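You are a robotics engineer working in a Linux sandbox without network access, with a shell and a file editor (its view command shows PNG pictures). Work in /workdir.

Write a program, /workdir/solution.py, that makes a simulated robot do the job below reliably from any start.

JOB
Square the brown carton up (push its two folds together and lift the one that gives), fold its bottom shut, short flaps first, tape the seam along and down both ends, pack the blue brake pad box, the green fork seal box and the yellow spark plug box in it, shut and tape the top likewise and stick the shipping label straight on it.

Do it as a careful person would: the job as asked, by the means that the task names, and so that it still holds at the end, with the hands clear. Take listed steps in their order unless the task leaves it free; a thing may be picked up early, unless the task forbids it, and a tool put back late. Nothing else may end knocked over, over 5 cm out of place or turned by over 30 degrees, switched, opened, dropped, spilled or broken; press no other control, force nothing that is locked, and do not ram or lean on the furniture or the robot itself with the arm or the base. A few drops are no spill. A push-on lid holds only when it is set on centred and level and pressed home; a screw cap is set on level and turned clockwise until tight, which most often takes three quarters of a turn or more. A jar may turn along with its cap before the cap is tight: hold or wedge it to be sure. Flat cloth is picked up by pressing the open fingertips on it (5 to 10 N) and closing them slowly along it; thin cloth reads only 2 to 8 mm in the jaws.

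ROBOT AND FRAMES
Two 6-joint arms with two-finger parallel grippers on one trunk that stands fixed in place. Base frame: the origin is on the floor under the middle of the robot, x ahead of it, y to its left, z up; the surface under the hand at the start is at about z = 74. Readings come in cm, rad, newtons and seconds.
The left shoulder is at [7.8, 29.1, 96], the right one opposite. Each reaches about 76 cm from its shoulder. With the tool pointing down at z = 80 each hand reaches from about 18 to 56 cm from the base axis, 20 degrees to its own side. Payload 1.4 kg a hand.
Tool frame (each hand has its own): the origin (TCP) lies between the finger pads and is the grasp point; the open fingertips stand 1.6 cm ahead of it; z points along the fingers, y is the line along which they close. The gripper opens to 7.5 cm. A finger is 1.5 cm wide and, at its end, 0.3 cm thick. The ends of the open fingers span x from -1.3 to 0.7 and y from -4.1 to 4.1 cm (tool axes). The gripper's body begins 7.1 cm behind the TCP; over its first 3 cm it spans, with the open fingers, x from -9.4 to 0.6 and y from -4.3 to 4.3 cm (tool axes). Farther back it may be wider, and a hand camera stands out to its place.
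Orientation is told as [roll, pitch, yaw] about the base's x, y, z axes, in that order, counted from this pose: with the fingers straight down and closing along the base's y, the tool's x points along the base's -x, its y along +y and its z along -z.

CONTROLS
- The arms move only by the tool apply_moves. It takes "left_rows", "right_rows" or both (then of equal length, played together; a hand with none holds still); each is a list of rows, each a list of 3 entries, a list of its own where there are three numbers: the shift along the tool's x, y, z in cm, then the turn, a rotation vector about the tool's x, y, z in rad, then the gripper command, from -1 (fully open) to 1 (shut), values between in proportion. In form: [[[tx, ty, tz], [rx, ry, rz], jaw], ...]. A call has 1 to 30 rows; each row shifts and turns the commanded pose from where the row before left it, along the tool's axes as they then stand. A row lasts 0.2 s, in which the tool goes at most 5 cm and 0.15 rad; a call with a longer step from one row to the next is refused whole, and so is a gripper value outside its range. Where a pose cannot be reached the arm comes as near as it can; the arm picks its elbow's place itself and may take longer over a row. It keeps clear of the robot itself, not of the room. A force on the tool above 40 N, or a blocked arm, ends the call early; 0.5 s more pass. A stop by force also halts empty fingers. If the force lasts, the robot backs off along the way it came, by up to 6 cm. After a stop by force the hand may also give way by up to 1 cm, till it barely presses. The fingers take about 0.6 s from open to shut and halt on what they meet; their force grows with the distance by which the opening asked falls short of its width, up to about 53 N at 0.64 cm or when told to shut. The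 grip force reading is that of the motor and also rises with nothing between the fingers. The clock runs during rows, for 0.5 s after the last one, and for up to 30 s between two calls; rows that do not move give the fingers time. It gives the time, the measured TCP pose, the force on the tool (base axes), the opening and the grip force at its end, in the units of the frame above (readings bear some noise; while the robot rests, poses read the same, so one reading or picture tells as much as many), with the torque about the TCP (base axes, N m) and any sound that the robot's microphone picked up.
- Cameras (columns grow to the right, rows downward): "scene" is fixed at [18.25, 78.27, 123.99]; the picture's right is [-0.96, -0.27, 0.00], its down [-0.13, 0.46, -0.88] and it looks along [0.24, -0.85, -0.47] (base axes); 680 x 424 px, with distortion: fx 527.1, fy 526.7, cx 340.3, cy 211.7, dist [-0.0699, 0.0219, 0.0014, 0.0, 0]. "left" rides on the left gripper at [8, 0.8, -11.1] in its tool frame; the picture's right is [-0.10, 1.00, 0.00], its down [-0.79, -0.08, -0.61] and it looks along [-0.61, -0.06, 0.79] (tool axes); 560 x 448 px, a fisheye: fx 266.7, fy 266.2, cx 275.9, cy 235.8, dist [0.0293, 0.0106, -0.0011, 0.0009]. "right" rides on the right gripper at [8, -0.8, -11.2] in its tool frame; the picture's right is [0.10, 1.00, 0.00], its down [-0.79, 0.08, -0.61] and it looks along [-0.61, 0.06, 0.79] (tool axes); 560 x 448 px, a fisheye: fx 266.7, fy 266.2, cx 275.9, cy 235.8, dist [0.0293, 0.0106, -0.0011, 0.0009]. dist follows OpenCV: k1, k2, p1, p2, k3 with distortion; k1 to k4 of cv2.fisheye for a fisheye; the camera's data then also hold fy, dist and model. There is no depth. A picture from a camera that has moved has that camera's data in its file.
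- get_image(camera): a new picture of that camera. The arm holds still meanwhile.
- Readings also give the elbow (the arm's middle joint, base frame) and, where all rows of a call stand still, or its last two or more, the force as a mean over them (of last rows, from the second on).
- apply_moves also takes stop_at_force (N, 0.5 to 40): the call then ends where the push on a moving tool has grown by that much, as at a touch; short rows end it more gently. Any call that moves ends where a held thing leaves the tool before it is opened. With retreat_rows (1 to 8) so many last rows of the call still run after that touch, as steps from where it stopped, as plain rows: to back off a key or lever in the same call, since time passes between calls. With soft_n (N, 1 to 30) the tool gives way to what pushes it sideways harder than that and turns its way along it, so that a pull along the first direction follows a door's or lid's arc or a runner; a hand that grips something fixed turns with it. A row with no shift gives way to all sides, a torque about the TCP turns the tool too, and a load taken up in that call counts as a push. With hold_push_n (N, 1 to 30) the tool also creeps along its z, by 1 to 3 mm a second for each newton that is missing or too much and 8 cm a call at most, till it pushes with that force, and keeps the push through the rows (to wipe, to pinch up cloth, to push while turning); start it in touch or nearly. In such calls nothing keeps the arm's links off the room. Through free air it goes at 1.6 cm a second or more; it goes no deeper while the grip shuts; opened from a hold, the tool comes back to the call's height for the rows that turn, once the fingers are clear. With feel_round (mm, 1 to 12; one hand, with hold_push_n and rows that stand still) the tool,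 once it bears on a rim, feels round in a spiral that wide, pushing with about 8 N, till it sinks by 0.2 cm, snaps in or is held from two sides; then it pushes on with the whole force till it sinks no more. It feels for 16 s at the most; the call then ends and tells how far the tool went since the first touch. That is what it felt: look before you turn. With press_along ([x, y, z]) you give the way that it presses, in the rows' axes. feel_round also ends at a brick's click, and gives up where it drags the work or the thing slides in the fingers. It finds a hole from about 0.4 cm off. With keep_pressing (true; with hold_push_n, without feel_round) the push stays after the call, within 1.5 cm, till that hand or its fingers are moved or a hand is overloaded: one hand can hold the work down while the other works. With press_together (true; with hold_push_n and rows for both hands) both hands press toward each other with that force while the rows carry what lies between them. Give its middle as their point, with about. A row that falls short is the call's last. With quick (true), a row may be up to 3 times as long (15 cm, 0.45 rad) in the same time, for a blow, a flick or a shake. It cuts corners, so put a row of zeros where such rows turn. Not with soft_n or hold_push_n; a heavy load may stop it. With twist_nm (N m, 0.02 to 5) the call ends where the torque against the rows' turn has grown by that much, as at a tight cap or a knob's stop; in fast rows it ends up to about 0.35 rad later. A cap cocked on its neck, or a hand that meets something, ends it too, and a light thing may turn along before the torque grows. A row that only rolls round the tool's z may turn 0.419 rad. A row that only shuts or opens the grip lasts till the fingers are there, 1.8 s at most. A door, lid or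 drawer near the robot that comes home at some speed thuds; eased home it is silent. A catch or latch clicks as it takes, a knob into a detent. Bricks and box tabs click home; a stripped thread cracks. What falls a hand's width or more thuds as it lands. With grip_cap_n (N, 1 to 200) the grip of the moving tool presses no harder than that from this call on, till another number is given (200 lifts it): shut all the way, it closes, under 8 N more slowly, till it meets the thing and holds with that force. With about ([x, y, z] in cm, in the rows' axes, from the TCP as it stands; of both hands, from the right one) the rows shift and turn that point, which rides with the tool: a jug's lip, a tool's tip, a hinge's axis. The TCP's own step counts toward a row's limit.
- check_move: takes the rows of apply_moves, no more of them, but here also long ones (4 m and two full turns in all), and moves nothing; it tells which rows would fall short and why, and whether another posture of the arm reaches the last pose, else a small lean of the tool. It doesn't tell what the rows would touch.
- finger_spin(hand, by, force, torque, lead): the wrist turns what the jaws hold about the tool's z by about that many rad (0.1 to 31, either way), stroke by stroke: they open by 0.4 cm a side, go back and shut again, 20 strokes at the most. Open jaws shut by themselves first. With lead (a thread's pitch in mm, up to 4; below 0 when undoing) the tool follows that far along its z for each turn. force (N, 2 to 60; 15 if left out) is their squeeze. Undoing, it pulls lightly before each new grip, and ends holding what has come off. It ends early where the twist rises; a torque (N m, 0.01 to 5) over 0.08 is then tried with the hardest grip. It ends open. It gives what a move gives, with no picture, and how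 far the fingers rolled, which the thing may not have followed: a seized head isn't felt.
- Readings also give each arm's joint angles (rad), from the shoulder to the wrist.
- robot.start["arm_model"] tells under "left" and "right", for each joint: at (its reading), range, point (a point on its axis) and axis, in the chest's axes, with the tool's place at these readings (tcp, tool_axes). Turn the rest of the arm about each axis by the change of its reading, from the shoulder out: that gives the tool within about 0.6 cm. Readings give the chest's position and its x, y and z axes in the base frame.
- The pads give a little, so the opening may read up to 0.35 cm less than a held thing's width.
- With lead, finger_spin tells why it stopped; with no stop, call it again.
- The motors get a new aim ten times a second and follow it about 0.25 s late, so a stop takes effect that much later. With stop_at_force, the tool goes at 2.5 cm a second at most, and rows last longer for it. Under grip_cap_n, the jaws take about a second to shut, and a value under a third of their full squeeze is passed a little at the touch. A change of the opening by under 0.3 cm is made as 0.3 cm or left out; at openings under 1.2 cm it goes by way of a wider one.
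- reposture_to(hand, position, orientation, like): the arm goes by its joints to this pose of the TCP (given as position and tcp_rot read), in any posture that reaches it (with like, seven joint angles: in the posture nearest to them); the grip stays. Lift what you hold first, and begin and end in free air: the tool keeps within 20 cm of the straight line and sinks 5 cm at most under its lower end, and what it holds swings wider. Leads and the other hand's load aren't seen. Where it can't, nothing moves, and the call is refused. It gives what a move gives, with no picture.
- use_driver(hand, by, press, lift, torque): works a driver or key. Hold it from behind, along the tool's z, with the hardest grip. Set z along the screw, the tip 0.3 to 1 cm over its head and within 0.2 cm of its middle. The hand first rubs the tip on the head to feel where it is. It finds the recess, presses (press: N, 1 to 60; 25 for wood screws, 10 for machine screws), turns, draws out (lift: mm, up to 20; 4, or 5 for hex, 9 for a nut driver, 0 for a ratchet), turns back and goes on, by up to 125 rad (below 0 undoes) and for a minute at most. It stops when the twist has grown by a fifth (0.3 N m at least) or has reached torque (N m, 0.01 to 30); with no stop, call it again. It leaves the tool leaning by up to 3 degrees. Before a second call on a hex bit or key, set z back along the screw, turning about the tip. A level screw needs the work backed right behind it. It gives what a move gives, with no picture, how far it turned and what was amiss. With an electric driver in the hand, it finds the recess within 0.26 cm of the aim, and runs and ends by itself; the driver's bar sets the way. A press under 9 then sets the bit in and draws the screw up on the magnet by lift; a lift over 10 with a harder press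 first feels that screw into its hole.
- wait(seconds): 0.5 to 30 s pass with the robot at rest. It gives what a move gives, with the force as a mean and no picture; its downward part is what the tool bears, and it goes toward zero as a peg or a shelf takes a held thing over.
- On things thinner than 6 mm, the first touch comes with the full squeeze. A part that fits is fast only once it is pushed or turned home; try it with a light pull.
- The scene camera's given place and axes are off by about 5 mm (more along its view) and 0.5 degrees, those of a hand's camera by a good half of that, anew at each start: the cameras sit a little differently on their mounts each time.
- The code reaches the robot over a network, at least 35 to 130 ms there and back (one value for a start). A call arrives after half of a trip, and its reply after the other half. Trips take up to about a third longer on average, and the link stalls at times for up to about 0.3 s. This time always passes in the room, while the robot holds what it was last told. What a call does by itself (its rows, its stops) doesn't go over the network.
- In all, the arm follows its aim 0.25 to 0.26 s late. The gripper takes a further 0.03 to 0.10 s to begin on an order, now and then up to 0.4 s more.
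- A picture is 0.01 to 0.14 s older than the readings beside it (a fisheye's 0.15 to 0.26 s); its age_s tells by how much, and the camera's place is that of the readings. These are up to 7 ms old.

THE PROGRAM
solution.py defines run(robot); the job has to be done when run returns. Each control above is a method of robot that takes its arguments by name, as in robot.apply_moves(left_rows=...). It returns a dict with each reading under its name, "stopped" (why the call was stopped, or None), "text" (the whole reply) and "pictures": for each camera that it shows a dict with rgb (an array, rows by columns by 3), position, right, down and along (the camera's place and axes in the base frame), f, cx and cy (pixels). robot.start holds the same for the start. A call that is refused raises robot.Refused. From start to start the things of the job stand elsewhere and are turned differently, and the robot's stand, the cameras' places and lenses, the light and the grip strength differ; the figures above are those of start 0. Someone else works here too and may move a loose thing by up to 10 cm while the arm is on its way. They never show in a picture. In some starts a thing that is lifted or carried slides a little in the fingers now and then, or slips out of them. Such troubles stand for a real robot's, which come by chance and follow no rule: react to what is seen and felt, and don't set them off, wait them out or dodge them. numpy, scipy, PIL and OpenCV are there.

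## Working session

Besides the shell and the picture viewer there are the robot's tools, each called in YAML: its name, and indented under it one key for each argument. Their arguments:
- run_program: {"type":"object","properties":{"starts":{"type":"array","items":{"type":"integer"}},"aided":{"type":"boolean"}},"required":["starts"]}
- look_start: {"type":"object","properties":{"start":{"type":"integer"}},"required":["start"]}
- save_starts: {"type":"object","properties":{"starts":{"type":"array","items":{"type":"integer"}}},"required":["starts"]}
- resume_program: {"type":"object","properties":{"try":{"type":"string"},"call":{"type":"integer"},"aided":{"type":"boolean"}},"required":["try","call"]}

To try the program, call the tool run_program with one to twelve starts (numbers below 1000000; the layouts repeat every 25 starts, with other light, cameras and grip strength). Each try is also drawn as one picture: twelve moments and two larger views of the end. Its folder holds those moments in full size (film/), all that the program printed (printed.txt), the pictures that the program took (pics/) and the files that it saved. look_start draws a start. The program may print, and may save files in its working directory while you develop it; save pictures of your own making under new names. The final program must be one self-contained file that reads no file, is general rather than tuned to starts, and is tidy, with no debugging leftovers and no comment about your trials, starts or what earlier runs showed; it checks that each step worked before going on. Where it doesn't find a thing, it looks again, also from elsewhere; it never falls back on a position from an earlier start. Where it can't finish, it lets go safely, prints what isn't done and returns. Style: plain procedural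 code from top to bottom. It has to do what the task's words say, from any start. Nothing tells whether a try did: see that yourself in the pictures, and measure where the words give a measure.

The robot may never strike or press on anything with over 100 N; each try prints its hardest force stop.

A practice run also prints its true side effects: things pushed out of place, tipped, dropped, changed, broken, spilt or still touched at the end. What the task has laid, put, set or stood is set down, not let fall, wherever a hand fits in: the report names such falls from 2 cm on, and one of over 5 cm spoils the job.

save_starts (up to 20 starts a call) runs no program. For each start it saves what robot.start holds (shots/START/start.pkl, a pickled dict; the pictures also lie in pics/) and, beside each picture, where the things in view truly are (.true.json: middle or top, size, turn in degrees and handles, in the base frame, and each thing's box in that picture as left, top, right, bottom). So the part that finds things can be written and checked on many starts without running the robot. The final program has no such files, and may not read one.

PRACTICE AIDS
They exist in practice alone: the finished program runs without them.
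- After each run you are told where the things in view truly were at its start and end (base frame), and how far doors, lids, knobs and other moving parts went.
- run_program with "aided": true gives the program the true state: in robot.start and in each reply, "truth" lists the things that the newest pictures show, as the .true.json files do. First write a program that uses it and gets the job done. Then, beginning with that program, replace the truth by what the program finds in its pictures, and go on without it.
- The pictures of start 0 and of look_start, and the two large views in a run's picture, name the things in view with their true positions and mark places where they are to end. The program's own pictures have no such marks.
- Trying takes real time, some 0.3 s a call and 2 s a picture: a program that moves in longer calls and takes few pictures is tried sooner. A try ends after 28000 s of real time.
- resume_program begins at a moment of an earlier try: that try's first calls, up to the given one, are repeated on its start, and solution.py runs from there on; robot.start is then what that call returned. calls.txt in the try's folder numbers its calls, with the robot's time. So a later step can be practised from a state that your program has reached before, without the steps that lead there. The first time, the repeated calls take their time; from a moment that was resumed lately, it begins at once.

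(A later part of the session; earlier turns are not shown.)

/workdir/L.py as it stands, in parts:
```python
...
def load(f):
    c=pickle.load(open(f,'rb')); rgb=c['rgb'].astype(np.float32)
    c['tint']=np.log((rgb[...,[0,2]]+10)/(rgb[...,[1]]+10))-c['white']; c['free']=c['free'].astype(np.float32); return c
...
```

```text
truly, at the start (base frame, cm): blue brake pad box middle [47.0, 24.5, 75.8], turned -8.0 degrees; brown carton inside top [48.5, -12.0, 81.8], turned -90.0 degrees; green fork seal box middle [44.6, 9.8, 75.7], turned -9.0 degrees; yellow spark plug box middle [46.3, 17.0, 75.7], turned -7.0 degrees; shipping label middle [62.2, 11.2, 81.5], turned -109.0 degrees; orange spares tray middle [45.9, 17.0, 74.7], turned -98.0 degrees; brown carton left bottom flap middle [44.5, -8.5, 74.8], turned to 0.0 degrees (shut 90.0, open 0.0); brown carton front bottom flap middle [44.1, -12.0, 74.2], turned to 0.0 degrees (shut 90.0, open 0.0); brown carton back bottom flap middle [44.1, -27.0, 75.1], turned to 0.0 degrees (shut 90.0, open 0.0); brown carton left wall middle [53.0, -8.5, 74.8], turned to 2.0 degrees (shut 90.0, open 0.0); brown carton right bottom flap middle [44.5, -30.5, 74.4], turned to -0.0 degrees (shut 90.0, open 0.0); label feeder middle [64.7, 10.3, 77.7], turned -109.0 degrees; brown carton back wall middle [53.0, -27.0, 75.1], turned to 178.0 degrees (shut 90.0, open 0.0); brown carton right wall middle [53.0, -30.5, 74.4], turned to 2.0 degrees (shut 90.0, open 0.0); brown carton left top flap middle [61.5, -8.5, 74.8], turned to 0.0 degrees (shut 90.0, open 0.0); brown carton front top flap middle [61.9, -12.0, 74.2], turned to 0.0 degrees (shut 90.0, open 0.0)
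truly, at the end (base frame, cm): brown carton middle [53.8, -18.3, 79.2], turned -58.0 degrees; shipping label middle [45.2, -24.0, 84.5], turned -147.0 degrees; brown carton back top flap middle [44.4, -25.0, 84.3], turned to 90.3 degrees (shut 90.0, open 0.0); brown carton back wall middle [41.2, -27.1, 79.2], turned to 92.5 degrees (shut 90.0, open 0.0); brown carton right top flap middle [51.3, -29.0, 83.9], turned to 90.1 degrees (shut 90.0, open 0.0); brown carton right wall middle [53.5, -32.1, 79.2], turned to 87.5 degrees (shut 90.0, open 0.0); brown carton left top flap middle [43.7, -16.4, 83.9], turned to 90.2 degrees (shut 90.0, open 0.0); brown carton back bottom flap middle [44.4, -25.0, 74.2], turned to 90.0 degrees (shut 90.0, open 0.0); orange spares tray middle [45.9, 17.0, 74.7], turned -98.0 degrees; brown carton front top flap middle [50.6, -20.4, 84.3], turned to 90.2 degrees (shut 90.0, open 0.0); red tape gun middle [54.2, -52.1, 76.9], turned 9.0 degrees; brown carton left wall middle [41.5, -13.2, 79.2], turned to 87.5 degrees (shut 90.0, open 0.0)
truly, parts that move: brown carton left bottom flap turns from 90 (shut) to 0 (open) degrees: 0 at the start, -0.2 to 156.5 on the way, 89.7 at the end; brown carton front bottom flap turns from 90 (shut) to 0 (open) degrees: 0 at the start, -1.7 to 90.4 on the way, 90 at the end; brown carton back bottom flap turns from 90 (shut) to 0 (open) degrees: 0 at the start, -2.3 to 90.4 on the way, 90 at the end; brown carton left wall turns from 90 (shut) to 0 (open) degrees: 2 at the start, 2 to 135 on the way, 87.5 at the end; brown carton right bottom flap turns from 90 (shut) to 0 (open) degrees: -0 at the start, -0.1 to 155.1 on the way, 89.7 at the end; brown carton back wall turns from 90 (shut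) to 0 (open) degrees: 178 at the start, 45 to 178 on the way, 92.5 at the end; brown carton right wall turns from 90 (shut) to 0 (open) degrees: 2 at the start, 2 to 135 on the way, 87.5 at the end; brown carton left top flap turns from 90 (shut) to 0 (open) degrees: 0 at the start, 0 to 149.3 on the way, 90.2 at the end

start 716: the program ran to its end; ended at 2031 s after 1095 calls; force stops 0; side effects: none; picture: runs/145_start716/film.png
truly, at the start (base frame, cm): blue brake pad box middle [39.5, 24.0, 75.8], turned -2.0 degrees; brown carton inside top [43.2, -10.5, 81.8], turned -92.0 degrees; green fork seal box middle [38.8, 9.1, 75.7], turned -3.0 degrees; yellow spark plug box middle [39.7, 16.5, 75.7], turned 0.0 degrees; shipping label middle [59.9, 14.9, 81.5], turned -90.0 degrees; orange spares tray middle [39.3, 16.5, 74.7], turned -92.0 degrees; brown carton left bottom flap middle [39.3, -6.8, 74.8], turned to 0.0 degrees (shut 90.0, open 0.0); brown carton front bottom flap middle [38.8, -10.3, 74.2], turned to 0.0 degrees (shut 90.0, open 0.0); brown carton back bottom flap middle [38.2, -25.3, 75.1], turned to 0.0 degrees (shut 90.0, open 0.0); brown carton left wall middle [47.8, -7.1, 74.8], turned to 2.0 degrees (shut 90.0, open 0.0); brown carton right bottom flap middle [38.5, -28.8, 74.4], turned to -0.0 degrees (shut 90.0, open 0.0); brown carton back wall middle [47.1, -25.6, 75.1], turned to 178.0 degrees (shut 90.0, open 0.0); brown carton right wall middle [47.0, -29.2, 74.4], turned to 2.0 degrees (shut 90.0, open 0.0); brown carton left top flap middle [56.3, -7.5, 74.8], turned to 0.0 degrees (shut 90.0, open 0.0); label feeder middle [62.5, 14.9, 77.7], turned -90.0 degrees; brown carton front top flap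 middle [56.5, -11.0, 74.2], turned to 0.0 degrees (shut 90.0, open 0.0)
truly, at the end (base frame, cm): brown carton middle [52.1, -17.5, 79.2], turned -57.0 degrees; shipping label middle [43.4, -23.5, 84.5], turned -147.0 degrees; brown carton back top flap middle [42.7, -24.3, 84.3], turned to 90.3 degrees (shut 90.0, open 0.0); brown carton back wall middle [39.5, -26.4, 79.2], turned to 92.4 degrees (shut 90.0, open 0.0); brown carton right top flap middle [49.7, -28.2, 83.9], turned to 90.0 degrees (shut 90.0, open 0.0); red tape gun middle [47.7, -53.6, 76.9], turned 17.0 degrees; brown carton right wall middle [51.9, -31.3, 79.2], turned to 87.6 degrees (shut 90.0, open 0.0); orange spares tray middle [39.3, 16.5, 74.7], turned -92.0 degrees; brown carton left top flap middle [41.9, -15.7, 83.9], turned to 90.1 degrees (shut 90.0, open 0.0); brown carton back bottom flap middle [42.7, -24.3, 74.2], turned to 90.0 degrees (shut 90.0, open 0.0); brown carton front top flap middle [48.9, -19.6, 84.3], turned to 90.2 degrees (shut 90.0, open 0.0); brown carton left wall middle [39.7, -12.6, 79.2], turned to 87.6 degrees (shut 90.0, open 0.0)
truly, parts that move: brown carton left bottom flap turns from 90 (shut) to 0 (open) degrees: 0 at the start, -0.4 to 156.2 on the way, 89.7 at the end; brown carton front bottom flap turns from 90 (shut) to 0 (open) degrees: 0 at the start, -1.8 to 90.5 on the way, 90 at the end; brown carton back bottom flap turns from 90 (shut) to 0 (open) degrees: 0 at the start, -1.6 to 90.4 on the way, 90 at the end; brown carton left wall turns from 90 (shut) to 0 (open) degrees: 2 at the start, 2 to 135 on the way, 87.6 at the end; brown carton right bottom flap turns from 90 (shut) to 0 (open) degrees: -0 at the start, -0 to 156.8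 on the way, 89.7 at the end; brown carton back wall turns from 90 (shut) to 0 (open) degrees: 178 at the start, 45 to 178 on the way, 92.4 at the end; brown carton right wall turns from 90 (shut) to 0 (open) degrees: 2 at the start, 2 to 135 on the way, 87.6 at the end; brown carton left top flap turns from 90 (shut) to 0 (open) degrees: 0 at the start, 0 to 149.3 on the way, 90.1 at the end

start 717: the program ran to its end; ended at 2123 s after 1112 calls; force stops 0; side effects: none; picture: runs/145_start717/film.png
truly, at the start (base frame, cm): brown carton middle [48.0, -27.0, 74.2], turned -90.0 degrees; blue brake pad box middle [50.1, 11.2, 75.8], turned -90.0 degrees; brown carton inside top [43.5, -27.0, 81.8], turned -90.0 degrees; green fork seal box middle [35.2, 11.5, 75.7], turned -91.0 degrees; yellow spark plug box middle [42.6, 10.8, 75.7], turned -89.0 degrees; shipping label middle [57.9, -7.0, 81.5], turned -89.0 degrees; brown carton left bottom flap middle [39.5, -23.5, 74.8], turned to 0.0 degrees (shut 90.0, open 0.0); brown carton front bottom flap middle [39.1, -27.0, 74.2], turned to 0.0 degrees (shut 90.0, open 0.0); brown carton left wall middle [48.0, -23.5, 74.8], turned to 2.0 degrees (shut 90.0, open 0.0); brown carton back bottom flap middle [39.1, -42.0, 75.1], turned to 0.0 degrees (shut 90.0, open 0.0); brown carton right bottom flap middle [39.5, -45.5, 74.4], turned to -0.0 degrees (shut 90.0, open 0.0); brown carton back wall middle [48.0, -42.0, 75.1], turned to 178.0 degrees (shut 90.0, open 0.0); brown carton left top flap middle [56.5, -23.5, 74.8], turned to 0.0 degrees (shut 90.0, open 0.0); brown carton front top flap middle [56.9, -27.0, 74.2], turned to 0.0 degrees (shut 90.0, open 0.0); brown carton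 right wall middle [48.0, -45.5, 74.4], turned to 2.0 degrees (shut 90.0, open 0.0); brown carton back top flap middle [56.9, -42.0, 75.1], turned to 0.0 degrees (shut 90.0, open 0.0)
truly, at the end (base frame, cm): brown carton middle [53.7, -18.9, 79.2], turned -62.0 degrees; shipping label middle [44.6, -24.2, 84.5], turned -153.0 degrees; brown carton back top flap middle [43.8, -24.8, 84.3], turned to 90.3 degrees (shut 90.0, open 0.0); brown carton back wall middle [40.4, -26.6, 79.2], turned to 92.5 degrees (shut 90.0, open 0.0); brown carton right top flap middle [50.4, -29.4, 83.9], turned to 90.0 degrees (shut 90.0, open 0.0); brown carton right wall middle [52.3, -32.7, 79.2], turned to 87.5 degrees (shut 90.0, open 0.0); brown carton left top flap middle [43.8, -16.2, 83.9], turned to 90.1 degrees (shut 90.0, open 0.0); brown carton front top flap middle [50.4, -20.7, 84.3], turned to 90.2 degrees (shut 90.0, open 0.0); orange spares tray middle [42.6, 11.2, 74.7], turned -180.0 degrees; brown carton left wall middle [41.9, -12.9, 79.2], turned to 87.5 degrees (shut 90.0, open 0.0); brown carton left bottom flap middle [43.8, -16.2, 74.5], turned to 89.7 degrees (shut 90.0, open 0.0); red tape gun middle [51.6, -70.7, 76.9], turned -14.0 degrees
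truly, parts that move: brown carton left bottom flap turns from 90 (shut) to 0 (open) degrees: 0 at the start, -0.4 to 154.7 on the way, 89.7 at the end; brown carton front bottom flap turns from 90 (shut) to 0 (open) degrees: 0 at the start, -2.2 to 90.4 on the way, 90 at the end; brown carton left wall turns from 90 (shut) to 0 (open) degrees: 2 at the start, 2 to 132.5 on the way, 87.5 at the end; brown carton back bottom flap turns from 90 (shut) to 0 (open) degrees: 0 at the start, -1.9 to 90.4 on the way, 90 at the end; brown carton right bottom flap turns from 90 (shut) to 0 (open) degrees: -0 at the start, -0.2 to 155.9 on the way, 89.7 at the end; brown carton back wall turns from 90 (shut) to 0 (open) degrees: 178 at the start, 47.5 to 178 on the way, 92.5 at the end; brown carton left top flap turns from 90 (shut) to 0 (open) degrees: 0 at the start, 0 to 149 on the way, 90.1 at the end; brown carton front top flap turns from 90 (shut) to 0 (open) degrees: 0 at the start, 0 to 90.3 on the way, 90.2 at the end

start 718: the program ran to its end; ended at 2018 s after 1073 calls; force stops 0; side effects: none; picture: runs/145_start718/film.png
truly, at the start (base frame, cm): brown carton middle [48.0, -7.0, 74.2], turned -90.0 degrees; blue brake pad box middle [40.9, 29.7, 75.8], turned 0.0 degrees; brown carton inside top [43.5, -7.0, 81.8], turned -90.0 degrees; green fork seal box middle [40.6, 14.8, 75.7], turned -1.0 degrees; yellow spark plug box middle [41.3, 22.2, 75.7], turned 1.0 degrees; shipping label middle [58.4, 14.0, 81.5], turned -103.0 degrees; brown carton left bottom flap middle [39.5, -3.5, 74.8], turned to 0.0 degrees (shut 90.0, open 0.0); brown carton front bottom flap middle [39.1, -7.0, 74.2], turned to 0.0 degrees (shut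 90.0, open 0.0); orange spares tray middle [40.9, 22.2, 74.7], turned -90.0 degrees; brown carton back bottom flap middle [39.1, -22.0, 75.1], turned to 0.0 degrees (shut 90.0, open 0.0); brown carton left wall middle [48.0, -3.5, 74.8], turned to 2.0 degrees (shut 90.0, open 0.0); brown carton back wall middle [48.0, -22.0, 75.1], turned to 178.0 degrees (shut 90.0, open 0.0); brown carton left top flap middle [56.5, -3.5, 74.8], turned to 0.0 degrees (shut 90.0, open 0.0); brown carton front top flap middle [56.9, -7.0, 74.2], turned to 0.0 degrees (shut 90.0, open 0.0); label feeder middle [60.9, 13.4, 77.7], turned -103.0 degrees; brown carton back top flap middle [56.9, -22.0, 75.1], turned to 0.0 degrees (shut 90.0, open 0.0)
truly, at the end (base frame, cm): brown carton middle [51.8, -17.8, 79.2], turned -58.0 degrees; shipping label middle [43.1, -23.1, 84.5], turned -148.0 degrees; brown carton back top flap middle [42.3, -24.3, 84.3], turned to 90.3 degrees (shut 90.0, open 0.0); brown carton back wall middle [39.0, -26.3, 79.2], turned to 92.0 degrees (shut 90.0, open 0.0); brown carton right top flap middle [49.2, -28.3, 83.9], turned to 90.0 degrees (shut 90.0, open 0.0); orange spares tray middle [40.9, 22.2, 74.7], turned -90.0 degrees; brown carton right wall middle [51.3, -31.5, 79.2], turned to 88.0 degrees (shut 90.0, open 0.0); brown carton left top flap middle [41.6, -15.7, 83.9], turned to 90.4 degrees (shut 90.0, open 0.0); brown carton front top flap middle [48.6, -19.8, 84.3], turned to 90.2 degrees (shut 90.0, open 0.0); red tape gun middle [52.9, -50.1, 76.9], turned -16.0 degrees; brown carton left wall middle [39.5, -12.5, 79.2], turned to 88.0 degrees (shut 90.0, open 0.0)
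truly, parts that move: brown carton left bottom flap turns from 90 (shut) to 0 (open) degrees: 0 at the start, 0 to 156.2 on the way, 89.7 at the end; brown carton front bottom flap turns from 90 (shut) to 0 (open) degrees: 0 at the start, -1.6 to 90.5 on the way, 90 at the end; brown carton back bottom flap turns from 90 (shut) to 0 (open) degrees: 0 at the start, -0.5 to 90.4 on the way, 90 at the end; brown carton left wall turns from 90 (shut) to 0 (open) degrees: 2 at the start, 2 to 135 on the way, 88 at the end; brown carton back wall turns from 90 (shut) to 0 (open) degrees: 178 at the start, 45 to 178 on the way, 92 at the end; brown carton left top flap turns from 90 (shut) to 0 (open) degrees: 0 at the start, 0 to 149.2 on the way, 90.4 at the end; brown carton front top flap turns from 90 (shut) to 0 (open) degrees: 0 at the start, 0 to 90.3 on the way, 90.2 at the end; brown carton back top flap turns from 90 (shut) to 0 (open) degrees: 0 at the start, -0.9 to 90.4 on the way, 90.3 at the end

start 719: the program ran to its end; ended at 2067 s after 1095 calls; force stops 0; side effects: none; picture: runs/145_start719/film.png
truly, at the start (base frame, cm): brown carton middle [47.2, -20.9, 74.2], turned -91.0 degrees; blue brake pad box middle [44.1, 4.5, 75.8], turned -174.0 degrees; brown carton inside top [42.7, -20.8, 81.8], turned -91.0 degrees; green fork seal box middle [42.8, 19.4, 75.7], turned -175.0 degrees; yellow spark plug box middle [42.9, 11.9, 75.7], turned -172.0 degrees; shipping label middle [58.6, 1.4, 81.5], turned -78.0 degrees; brown carton left bottom flap middle [38.8, -17.2, 74.8], turned to 0.0 degrees (shut 90.0, open 0.0); brown carton front bottom flap middle [38.3, -20.7, 74.2], turned to 0.0 degrees (shut 90.0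, open 0.0); brown carton left wall middle [47.3, -17.4, 74.8], turned to 2.0 degrees (shut 90.0, open 0.0); orange spares tray middle [43.3, 12.0, 74.7], turned 96.0 degrees; brown carton back bottom flap middle [38.0, -35.7, 75.1], turned to 0.0 degrees (shut 90.0, open 0.0); brown carton back wall middle [46.9, -35.9, 75.1], turned to 178.0 degrees (shut 90.0, open 0.0); brown carton left top flap middle [55.8, -17.5, 74.8], turned to 0.0 degrees (shut 90.0, open 0.0); brown carton front top flap middle [56.1, -21.1, 74.2], turned to 0.0 degrees (shut 90.0, open 0.0); brown carton right bottom flap middle [38.4, -39.2, 74.4], turned to -0.0 degrees (shut 90.0, open 0.0); brown carton right wall middle [46.9, -39.4, 74.4], turned to 2.0 degrees (shut 90.0, open 0.0)
truly, at the end (base frame, cm): brown carton middle [51.9, -18.2, 79.2], turned -58.0 degrees; shipping label middle [43.2, -24.1, 84.5], turned -148.0 degrees; brown carton back top flap middle [42.4, -24.9, 84.3], turned to 90.3 degrees (shut 90.0, open 0.0); brown carton back wall middle [39.2, -26.9, 79.2], turned to 92.6 degrees (shut 90.0, open 0.0); brown carton right top flap middle [49.3, -28.9, 83.9], turned to 90.0 degrees (shut 90.0, open 0.0); brown carton right wall middle [51.4, -32.1, 79.2], turned to 87.4 degrees (shut 90.0, open 0.0); red tape gun middle [47.8, -56.4, 76.9], turned 2.0 degrees; brown carton left top flap middle [41.8, -16.2, 83.9], turned to 90.3 degrees (shut 90.0, open 0.0); brown carton front top flap middle [48.6, -20.2, 84.3], turned to 90.2 degrees (shut 90.0, open 0.0); brown carton back bottom flap middle [42.4, -24.9, 74.2], turned to 90.0 degrees (shut 90.0, open 0.0); orange spares tray middle [43.3, 12.0, 74.7], turned 96.0 degrees; brown carton left wall middle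 [39.6, -13.1, 79.2], turned to 87.4 degrees (shut 90.0, open 0.0); brown carton left bottom flap middle [41.8, -16.2, 74.5], turned to 89.7 degrees (shut 90.0, open 0.0)
truly, parts that move: brown carton left bottom flap turns from 90 (shut) to 0 (open) degrees: 0 at the start, 0 to 154.7 on the way, 89.7 at the end; brown carton front bottom flap turns from 90 (shut) to 0 (open) degrees: 0 at the start, -1 to 90.4 on the way, 90 at the end; brown carton left wall turns from 90 (shut) to 0 (open) degrees: 2 at the start, 2 to 132.7 on the way, 87.4 at the end; brown carton back bottom flap turns from 90 (shut) to 0 (open) degrees: 0 at the start, -1 to 90.4 on the way, 90 at the end; brown carton back wall turns from 90 (shut) to 0 (open) degrees: 178 at the start, 47.3 to 178 on the way, 92.6 at the end; brown carton left top flap turns from 90 (shut) to 0 (open) degrees: 0 at the start, 0 to 149.3 on the way, 90.3 at the end; brown carton front top flap turns from 90 (shut) to 0 (open) degrees: 0 at the start, 0 to 90.3 on the way, 90.2 at the end; brown carton right bottom flap turns from 90 (shut) to 0 (open) degrees: -0 at the start, -0.6 to 156.5 on the way, 89.7 at the end

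start 720: the program ran to its end; ended at 2105 s after 1117 calls; force stops 0; side effects: none; picture: runs/145_start720/film.png
truly, at the start (base frame, cm): brown carton middle [48.0, -12.0, 74.2], turned -90.0 degrees; blue brake pad box middle [40.8, 15.8, 75.8], turned -178.0 degrees; brown carton inside top [43.5, -12.0, 81.8], turned -90.0 degrees; green fork seal box middle [40.5, 30.7, 75.7], turned -179.0 degrees; yellow spark plug box middle [40.1, 23.3, 75.7], turned -177.0 degrees; shipping label middle [56.3, 10.3, 81.5], turned -92.0 degrees; brown carton left bottom flap middle [39.5, -8.5, 74.8], turned to 0.0 degrees (shut 90.0, open 0.0); brown carton front bottom flap middle [39.1, -12.0, 74.2], turned to 0.0 degrees (shut 90.0, open 0.0); orange spares tray middle [40.5, 23.3, 74.7], turned 92.0 degrees; brown carton left wall middle [48.0, -8.5, 74.8], turned to 2.0 degrees (shut 90.0, open 0.0); brown carton back bottom flap middle [39.1, -27.0, 75.1], turned to 0.0 degrees (shut 90.0, open 0.0); label feeder middle [58.9, 10.3, 77.7], turned -92.0 degrees; brown carton back wall middle [48.0, -27.0, 75.1], turned to 178.0 degrees (shut 90.0, open 0.0); brown carton left top flap middle [56.5, -8.5, 74.8], turned to 0.0 degrees (shut 90.0, open 0.0); brown carton front top flap middle [56.9, -12.0, 74.2], turned to 0.0 degrees (shut 90.0, open 0.0); brown carton back top flap middle [56.9, -27.0, 75.1], turned to 0.0 degrees (shut 90.0, open 0.0)
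truly, at the end (base frame, cm): brown carton middle [52.8, -17.7, 79.2], turned -58.0 degrees; shipping label middle [44.3, -23.4, 84.5], turned -148.0 degrees; brown carton back top flap middle [43.4, -24.4, 84.3], turned to 90.3 degrees (shut 90.0, open 0.0); brown carton back wall middle [40.2, -26.4, 79.2], turned to 92.6 degrees (shut 90.0, open 0.0); brown carton right top flap middle [50.3, -28.4, 83.9], turned to 90.0 degrees (shut 90.0, open 0.0); orange spares tray middle [40.5, 23.3, 74.7], turned 92.0 degrees; brown carton right wall middle [52.5, -31.5, 79.2], turned to 87.4 degrees (shut 90.0, open 0.0); brown carton left top flap middle [42.7, -15.7, 83.9], turned to 90.2 degrees (shut 90.0, open 0.0); red tape gun middle [51.4, -54.2, 76.9], turned 10.0 degrees; brown carton front top flap middle [49.6, -19.7, 84.3], turned to 90.2 degrees (shut 90.0, open 0.0); brown carton left wall middle [40.5, -12.6, 79.2], turned to 87.4 degrees (shut 90.0, open 0.0)
truly, parts that move: brown carton left bottom flap turns from 90 (shut) to 0 (open) degrees: 0 at the start, -0.1 to 156 on the way, 89.7 at the end; brown carton front bottom flap turns from 90 (shut) to 0 (open) degrees: 0 at the start, -1.7 to 90.4 on the way, 90 at the end; brown carton left wall turns from 90 (shut) to 0 (open) degrees: 2 at the start, 2 to 135 on the way, 87.4 at the end; brown carton back bottom flap turns from 90 (shut) to 0 (open) degrees: 0 at the start, -1.6 to 90.4 on the way, 90 at the end; brown carton back wall turns from 90 (shut) to 0 (open) degrees: 178 at the start, 45 to 178 on the way, 92.6 at the end; brown carton left top flap turns from 90 (shut) to 0 (open) degrees: 0 at the start, 0 to 149.1 on the way, 90.2 at the end; brown carton front top flap turns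 from 90 (shut) to 0 (open) degrees: 0 at the start, 0 to 90.3 on the way, 90.2 at the end; brown carton back top flap turns from 90 (shut) to 0 (open) degrees: 0 at the start, -1 to 90.4 on the way, 90.3 at the end

start 721: the program ran to its end; ended at 2135 s after 1091 calls; force stops 0; side effects: none; picture: runs/145_start721/film.png
truly, at the start (base frame, cm): brown carton middle [52.8, -16.2, 74.2], turned -89.0 degrees; blue brake pad box middle [39.2, 14.4, 75.8], turned 93.0 degrees; brown carton inside top [48.3, -16.2, 81.8], turned -89.0 degrees; green fork seal box middle [54.1, 14.8, 75.7], turned 92.0 degrees; yellow spark plug box middle [46.7, 15.1, 75.7], turned 94.0 degrees; shipping label middle [65.0, 7.5, 81.5], turned -90.0 degrees; brown carton left bottom flap middle [44.3, -12.7, 74.8], turned to 0.0 degrees (shut 90.0, open 0.0); brown carton front bottom flap middle [43.9, -16.3, 74.2], turned to 0.0 degrees (shut 90.0, open 0.0); brown carton left wall middle [52.7, -12.6, 74.8], turned to 2.0 degrees (shut 90.0, open 0.0); brown carton back bottom flap middle [44.1, -31.2, 75.1], turned to 0.0 degrees (shut 90.0, open 0.0); brown carton right bottom flap middle [44.5, -34.8, 74.4], turned to -0.0 degrees (shut 90.0, open 0.0); brown carton back wall middle [53.0, -31.1, 75.1], turned to 178.0 degrees (shut 90.0, open 0.0); brown carton left top flap middle [61.2, -12.5, 74.8], turned to 0.0 degrees (shut 90.0, open 0.0); brown carton right wall middle [53.0, -34.7, 74.4], turned to 2.0 degrees (shut 90.0, open 0.0); brown carton front top flap middle [61.7, -16.0, 74.2], turned to 0.0 degrees (shut 90.0, open 0.0); orange spares tray middle [46.7, 14.7, 74.7], turned 3.0 degrees
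truly, at the end (base frame, cm): brown carton middle [53.5, -17.4, 79.2], turned -58.0 degrees; shipping label middle [44.9, -22.9, 84.5], turned -148.0 degrees; brown carton back top flap middle [44.1, -24.0, 84.3], turned to 90.3 degrees (shut 90.0, open 0.0); brown carton back wall middle [40.8, -26.0, 79.2], turned to 92.6 degrees (shut 90.0, open 0.0); brown carton right top flap middle [50.9, -28.0, 83.9], turned to 90.0 degrees (shut 90.0, open 0.0); brown carton right wall middle [53.1, -31.2, 79.2], turned to 87.4 degrees (shut 90.0, open 0.0); brown carton left top flap middle [43.4, -15.3, 83.9], turned to 90.9 degrees (shut 90.0, open 0.0); brown carton front top flap middle [50.3, -19.4, 84.3], turned to 90.2 degrees (shut 90.0, open 0.0); orange spares tray middle [46.7, 14.7, 74.7], turned 3.0 degrees; brown carton left wall middle [41.3, -12.2, 79.2], turned to 87.4 degrees (shut 90.0, open 0.0); red tape gun middle [55.8, -59.9, 76.9], turned 5.0 degrees
truly, parts that move: brown carton left bottom flap turns from 90 (shut) to 0 (open) degrees: 0 at the start, -0.1 to 156.5 on the way, 89.7 at the end; brown carton front bottom flap turns from 90 (shut) to 0 (open) degrees: 0 at the start, -2.4 to 90.4 on the way, 90 at the end; brown carton left wall turns from 90 (shut) to 0 (open) degrees: 2 at the start, 2 to 132.8 on the way, 87.4 at the end; brown carton back bottom flap turns from 90 (shut) to 0 (open) degrees: 0 at the start, -1.4 to 90.4 on the way, 90 at the end; brown carton right bottom flap turns from 90 (shut) to 0 (open) degrees: -0 at the start, -0 to 158 on the way, 89.7 at the end; brown carton back wall turns from 90 (shut) to 0 (open) degrees: 178 at the start, 47.2 to 178 on the way, 92.6 at the end; brown carton left top flap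 turns from 90 (shut) to 0 (open) degrees: 0 at the start, 0 to 150.2 on the way, 90.9 at the end; brown carton right wall turns from 90 (shut) to 0 (open) degrees: 2 at the start, 2 to 132.8 on the way, 87.4 at the end

start 722: the program ran to its end; ended at 2018 s after 1127 calls; force stops 0; side effects: pc gun on the floor; picture: runs/145_start722/film.png
truly, at the start (base frame, cm): brown carton middle [48.0, -17.0, 74.2], turned -90.0 degrees; blue brake pad box middle [45.0, 9.4, 75.8], turned -156.0 degrees; brown carton inside top [43.5, -17.0, 81.8], turned -90.0 degrees; green fork seal box middle [39.2, 23.1, 75.7], turned -157.0 degrees; yellow spark plug box middle [41.6, 16.0, 75.7], turned -155.0 degrees; shipping label middle [59.6, 12.7, 81.5], turned -91.0 degrees; orange spares tray middle [42.0, 16.2, 74.7], turned 114.0 degrees; brown carton left bottom flap middle [39.5, -13.5, 74.8], turned to 0.0 degrees (shut 90.0, open 0.0); brown carton front bottom flap middle [39.1, -17.0, 74.2], turned to 0.0 degrees (shut 90.0, open 0.0); brown carton left wall middle [48.0, -13.5, 74.8], turned to 2.0 degrees (shut 90.0, open 0.0); brown carton back bottom flap middle [39.1, -32.0, 75.1], turned to 0.0 degrees (shut 90.0, open 0.0); label feeder middle [62.2, 12.7, 77.7], turned -91.0 degrees; brown carton right bottom flap middle [39.5, -35.5, 74.4], turned to -0.0 degrees (shut 90.0, open 0.0); brown carton back wall middle [48.0, -32.0, 75.1], turned to 178.0 degrees (shut 90.0, open 0.0); brown carton left top flap middle [56.5, -13.5, 74.8], turned to 0.0 degrees (shut 90.0, open 0.0); brown carton front top flap middle [56.9, -17.0, 74.2], turned to 0.0 degrees (shut 90.0, open 0.0)
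truly, at the end (base frame, cm): brown carton middle [51.6, -16.5, 79.2], turned -58.0 degrees; blue brake pad box middle [50.0, -23.3, 76.1], turned 123.0 degrees; shipping label middle [59.6, 12.7, 81.5], turned -91.0 degrees; orange spares tray middle [41.9, 16.3, 74.7], turned 114.0 degrees
truly, parts that move: brown carton left bottom flap turns from 90 (shut) to 0 (open) degrees: 0 at the start, 0 to 156.5 on the way, 89.7 at the end; brown carton front bottom flap turns from 90 (shut) to 0 (open) degrees: 0 at the start, -1.3 to 90.5 on the way, 89.9 at the end; brown carton left wall turns from 90 (shut) to 0 (open) degrees: 2 at the start, 2 to 132.8 on the way, 87.8 at the end; brown carton back bottom flap turns from 90 (shut) to 0 (open) degrees: 0 at the start, -1.2 to 90.5 on the way, 89.9 at the end; brown carton right bottom flap turns from 90 (shut) to 0 (open) degrees: -0 at the start, -0.5 to 156.1 on the way, 89.7 at the end; brown carton back wall turns from 90 (shut) to 0 (open) degrees: 178 at the start, 47.2 to 178 on the way, 92.2 at the end; brown carton left top flap turns from 90 (shut) to 0 (open) degrees: 0 at the start, 0 to 149.3 on the way, 90.4 at the end; brown carton front top flap turns from 90 (shut) to 0 (open) degrees: 0 at the start, 0 to 82.9 on the way, 46.8 at the end
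Stopped, as the tape gun was not found. Not done: tape its top, stick the label on
Stopped, as the tape gun was not found. Not done: put the tape gun back and draw the hands clear

start 723: the program ran to its end; ended at 2065 s after 1056 calls; force stops 0; side effects: none; picture: runs/145_start723/film.png
truly, at the start (base frame, cm): brown carton middle [48.0, -7.0, 74.2], turned -90.0 degrees; blue brake pad box middle [42.2, 16.4, 75.8], turned 170.0 degrees; brown carton inside top [43.5, -7.0, 81.8], turned -90.0 degrees; green fork seal box middle [45.1, 31.0, 75.7], turned 169.0 degrees; yellow spark plug box middle [43.1, 23.8, 75.7], turned 171.0 degrees; shipping label middle [59.8, 17.1, 81.5], turned -87.0 degrees; brown carton left bottom flap middle [39.5, -3.5, 74.8], turned to 0.0 degrees (shut 90.0, open 0.0); brown carton front bottom flap middle [39.1, -7.0, 74.2], turned to 0.0 degrees (shut 90.0, open 0.0); orange spares tray middle [43.5, 23.7, 74.7], turned 80.0 degrees; brown carton back bottom flap middle [39.1, -22.0, 75.1], turned to 0.0 degrees (shut 90.0, open 0.0); brown carton left wall middle [48.0, -3.5, 74.8], turned to 2.0 degrees (shut 90.0, open 0.0); brown carton back wall middle [48.0, -22.0, 75.1], turned to 178.0 degrees (shut 90.0, open 0.0); brown carton left top flap middle [56.5, -3.5, 74.8], turned to 0.0 degrees (shut 90.0, open 0.0); brown carton front top flap middle [56.9, -7.0, 74.2], turned to 0.0 degrees (shut 90.0, open 0.0); label feeder middle [62.4, 17.3, 77.7], turned -87.0 degrees; brown carton back top flap middle [56.9, -22.0, 75.1], turned to 0.0 degrees (shut 90.0, open 0.0)
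truly, at the end (base frame, cm): brown carton middle [51.3, -18.4, 79.2], turned -58.0 degrees; shipping label middle [43.0, -23.8, 84.5], turned -147.0 degrees; brown carton back top flap middle [41.8, -25.0, 84.3], turned to 90.3 degrees (shut 90.0, open 0.0); brown carton back wall middle [38.6, -27.0, 79.2], turned to 92.1 degrees (shut 90.0, open 0.0); brown carton right top flap middle [48.8, -29.0, 83.9], turned to 90.0 degrees (shut 90.0, open 0.0); orange spares tray middle [43.5, 23.7, 74.7], turned 80.0 degrees; brown carton right wall middle [50.9, -32.2, 79.2], turned to 87.9 degrees (shut 90.0, open 0.0); brown carton left top flap middle [41.1, -16.4, 83.9], turned to 90.2 degrees (shut 90.0, open 0.0); brown carton front top flap middle [48.0, -20.4, 84.3], turned to 90.2 degrees (shut 90.0, open 0.0); red tape gun middle [52.1, -52.1, 76.9], turned 19.0 degrees; brown carton left wall middle [38.9, -13.3, 79.2], turned to 87.9 degrees (shut 90.0, open 0.0)
truly, parts that move: brown carton left bottom flap turns from 90 (shut) to 0 (open) degrees: 0 at the start, 0 to 156.8 on the way, 89.7 at the end; brown carton front bottom flap turns from 90 (shut) to 0 (open) degrees: 0 at the start, -1.9 to 90.5 on the way, 90 at the end; brown carton back bottom flap turns from 90 (shut) to 0 (open) degrees: 0 at the start, -1.4 to 90.4 on the way, 90 at the end; brown carton left wall turns from 90 (shut) to 0 (open) degrees: 2 at the start, 2 to 133 on the way, 87.9 at the end; brown carton back wall turns from 90 (shut) to 0 (open) degrees: 178 at the start, 47 to 178 on the way, 92.1 at the end; brown carton left top flap turns from 90 (shut) to 0 (open) degrees: 0 at the start, 0 to 149.2 on the way, 90.2 at the end; brown carton front top flap turns from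 90 (shut) to 0 (open) degrees: 0 at the start, 0 to 90.3 on the way, 90.2 at the end; brown carton back top flap turns from 90 (shut) to 0 (open) degrees: 0 at the start, -0.9 to 90.4 on the way, 90.3 at the end
```

```bash
cd /workdir; cat > seq.py <<'EOF'
"""seq.py DIR from to [cams] : contact sheet of a try's pictures."""
import sys, glob, os, json, numpy as np, cv2
d, a, b = sys.argv[1], int(sys.argv[2]), int(sys.argv[3]); cams = sys.argv[4].split(',') if len(sys.argv) > 4 else ['scene', 'left', 'right']
num = lambda p: int(os.path.basename(p).split('_')[0])
pics = [p for p in sorted(glob.glob(f'runs/{d}/pics/*.png'), key=num) if a <= num(p) <= b and any(c in os.path.basename(p) for c in cams)]
W = int(os.environ.get('W', 390)); C = int(os.environ.get('C', 4)); T = []
for p in pics:
    im = cv2.resize(cv2.imread(p), (W, W * 4 // 5), interpolation=cv2.INTER_AREA); cv2.putText(im, os.path.basename(p)[:-4], (4, 18), 0, 0.6, (0, 255, 255), 2); T.append(im)
while len(T) % C: T.append(np.zeros_like(T[0]))
cv2.imwrite('/tmp/seq.png', np.vstack([np.hstack(T[i:i + C]) for i in range(0, len(T), C)])); print(len(pics))
EOF
for d in 145_start714 145_start722; do ls runs/$d/pics/*.png | sed 's/.*\///; s/.png//' | sort -n | tail -32 | tr '\n' ' '; echo; done; python3 seq.py 145_start722 1040 1200 right,scene
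```

```text
978_left 979_right 983_right 1000_scene 1001_left 1002_right 1004_right 1025_scene 1026_left 1027_right 1031_scene 1032_left 1033_right 1037_left 1054_right 1055_scene 1056_left 1057_right 1097_right 1101_right 1106_right 1119_right 1121_right 1135_right 1138_right 1159_right 1176_right 1180_right 1194_right 1197_right 1216_right 1236_right 
1070_right 1076_scene 1077_left 1078_right 1081_right 1084_right 1087_right 1090_right 1094_right 1097_right 1100_right 1103_right 1106_right 1109_right 1112_right 1115_right 1120_right 1123_right 1126_right 1129_right 1134_right 1137_right 1141_right 1144_right 1149_right 1152_right 1155_right 1158_right 1163_right 1166_right 1169_right 1172_right 
40
```

View /tmp/seq.png

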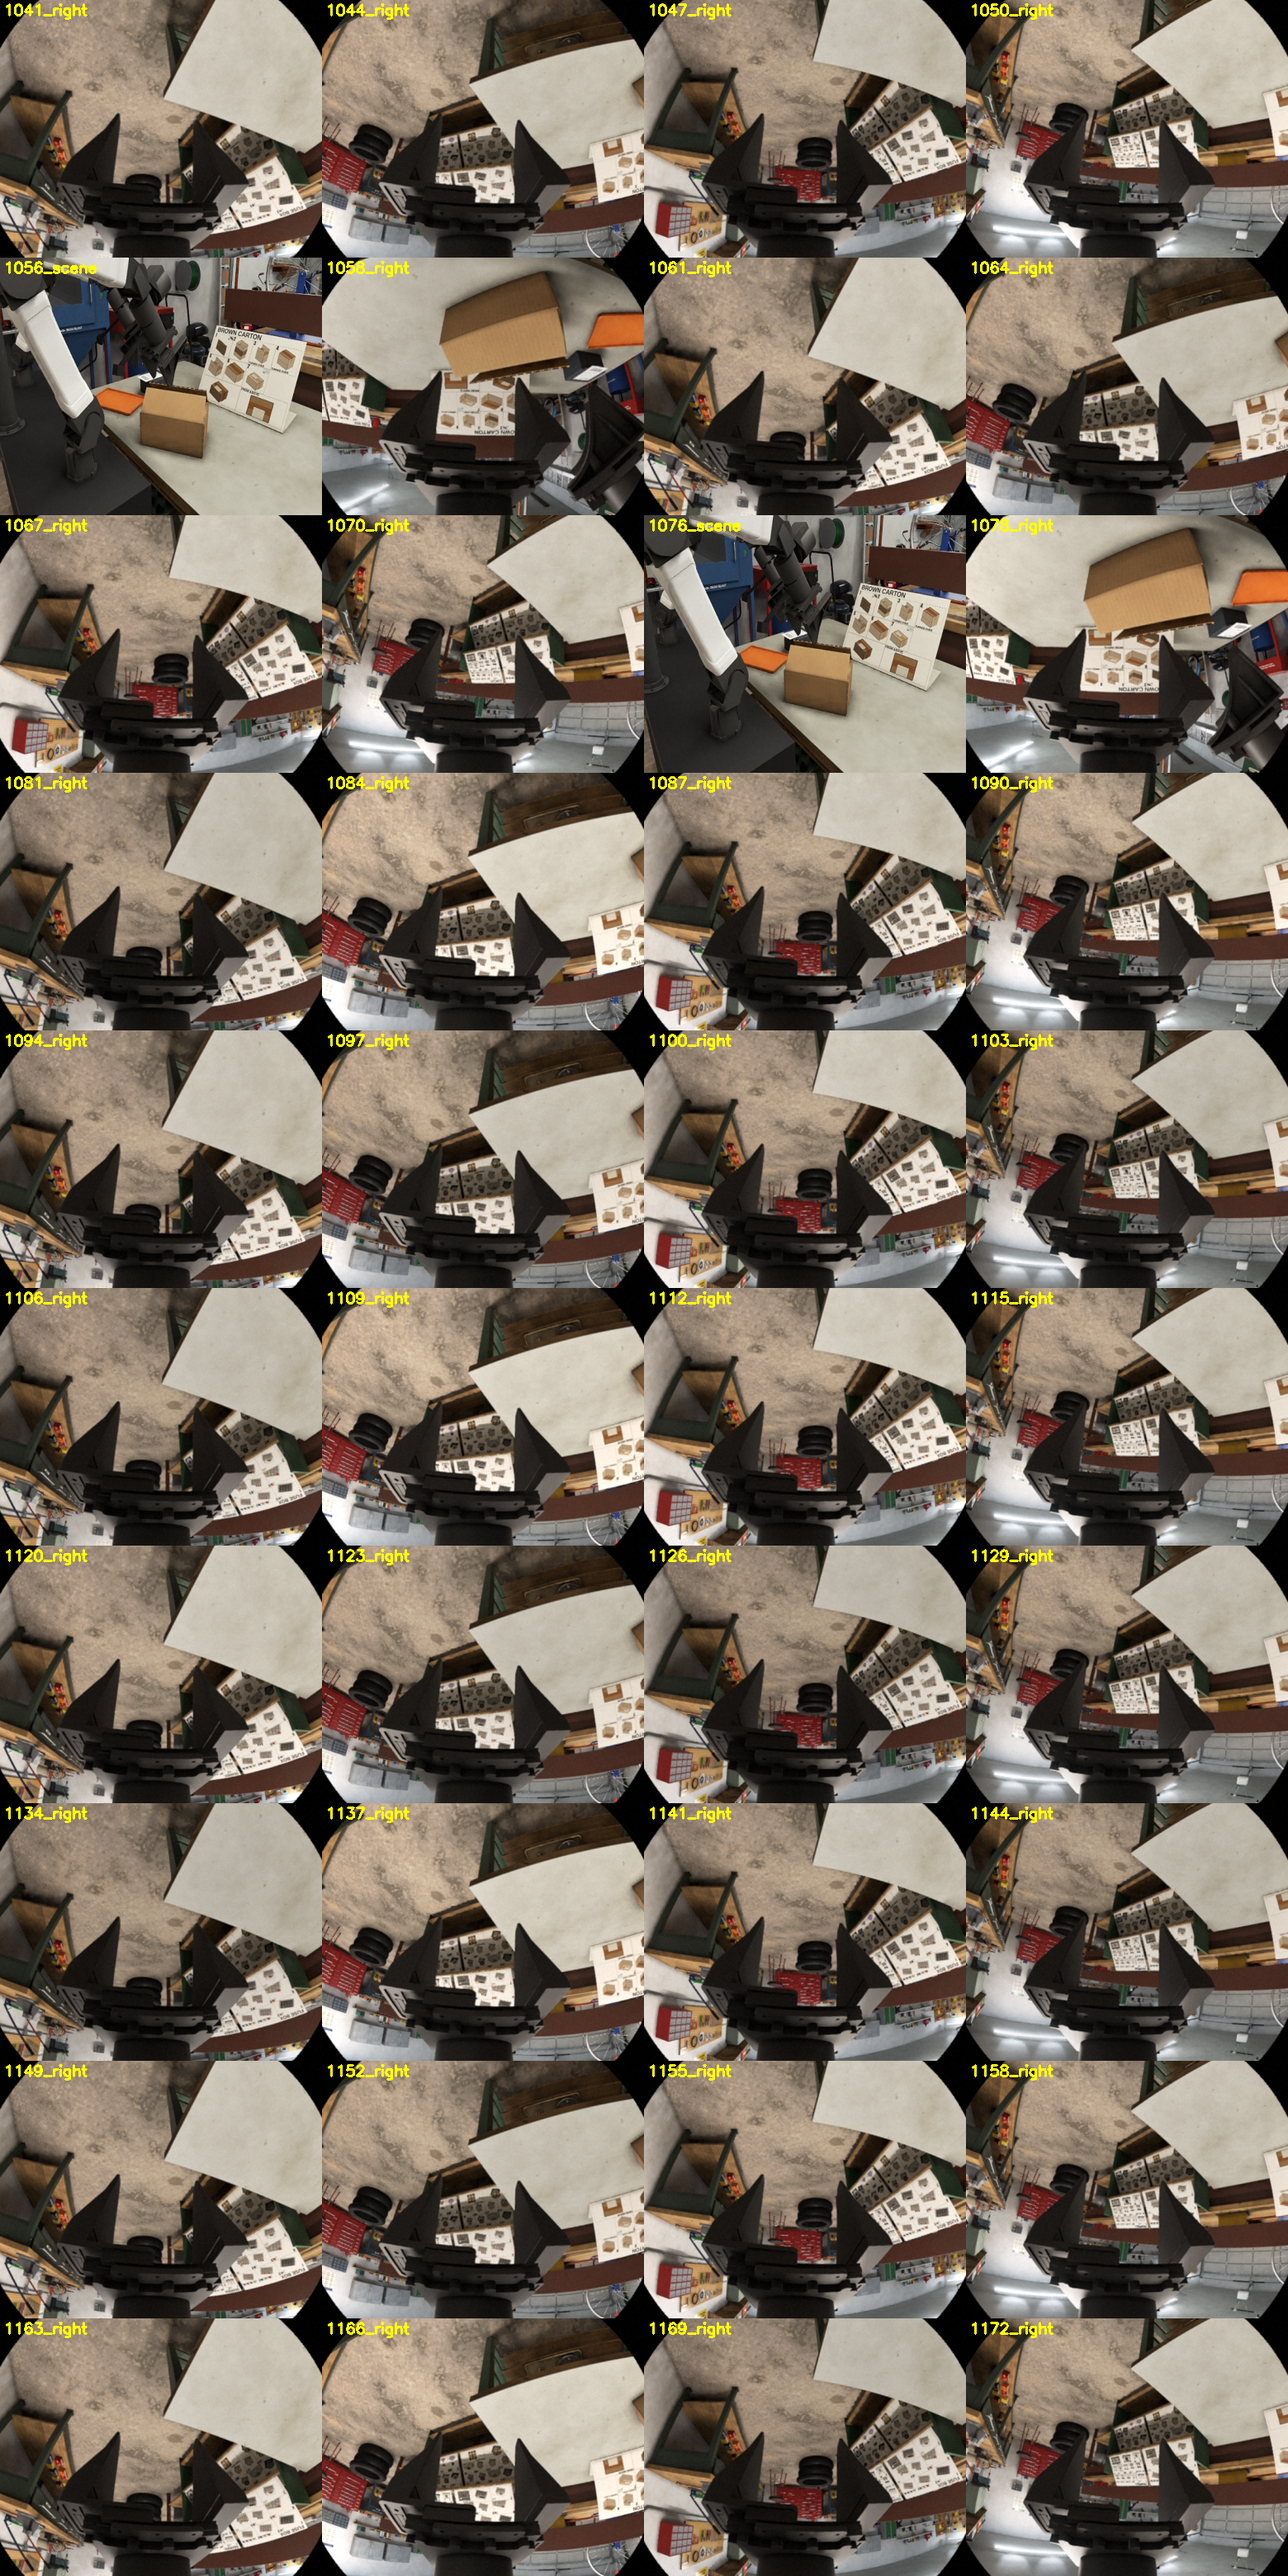

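```bash
cd /workdir; ls runs/145_start722/pics/*.png | sed 's/.*\///; s/.png//; s/_scene/s/; s/_left/l/; s/_right/r/' | sort -n | awk -F'[slr]' '$1>900 && $1<1045' | tr '\n' ' '; echo; python3 - <<'EOF'
import json,glob,os,numpy as np
d='runs/145_start722/pics'
num = lambda p: int(os.path.basename(p).split('_')[0])
for p in sorted(glob.glob(d+'/*right.json'),key=num):
    if 955<num(p)<1030:
        c=json.load(open(p)); print(num(p), np.round(c['position']), np.round(c['along'],1))
EOF
```

```text
904s 905l 906r 911s 912l 913r 935s 936l 937r 941s 942l 943r 947s 948l 949r 968s 969l 970r 974s 975l 976r 979r 982r 996s 997l 998r 1001r 1004r 1007r 1010r 1016s 1017l 1018r 1021r 1024r 1027r 1030r 1036s 1037l 1038r 1041r 1044r 
970 [ 20. -28. 102.] [ 1.   0.1 -0.2]
976 [ 20. -28. 102.] [ 1.   0.  -0.2]
979 [ 26. -50. 104.] [ 0.8 -0.1 -0.6]
982 [ 40. -67.  97.] [-0.2 -0.2 -0.9]
998 [ 20. -28. 102.] [ 1.   0.1 -0.3]
1001 [ 19. -63. 103.] [ 0.3 -0.8 -0.6]
1004 [  7. -66. 109.] [ 0.7 -0.5 -0.5]
1007 [ 22. -56. 112.] [ 0.1 -0.9 -0.4]
1010 [  8. -54. 118.] [ 0.6 -0.8 -0.3]
1018 [ 20. -28. 102.] [ 1.   0.  -0.3]
1021 [ 20. -63. 103.] [ 0.3 -0.8 -0.6]
1024 [  7. -66. 109.] [ 0.7 -0.5 -0.5]
1027 [ 22. -56. 113.] [ 0.1 -0.9 -0.4]
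```

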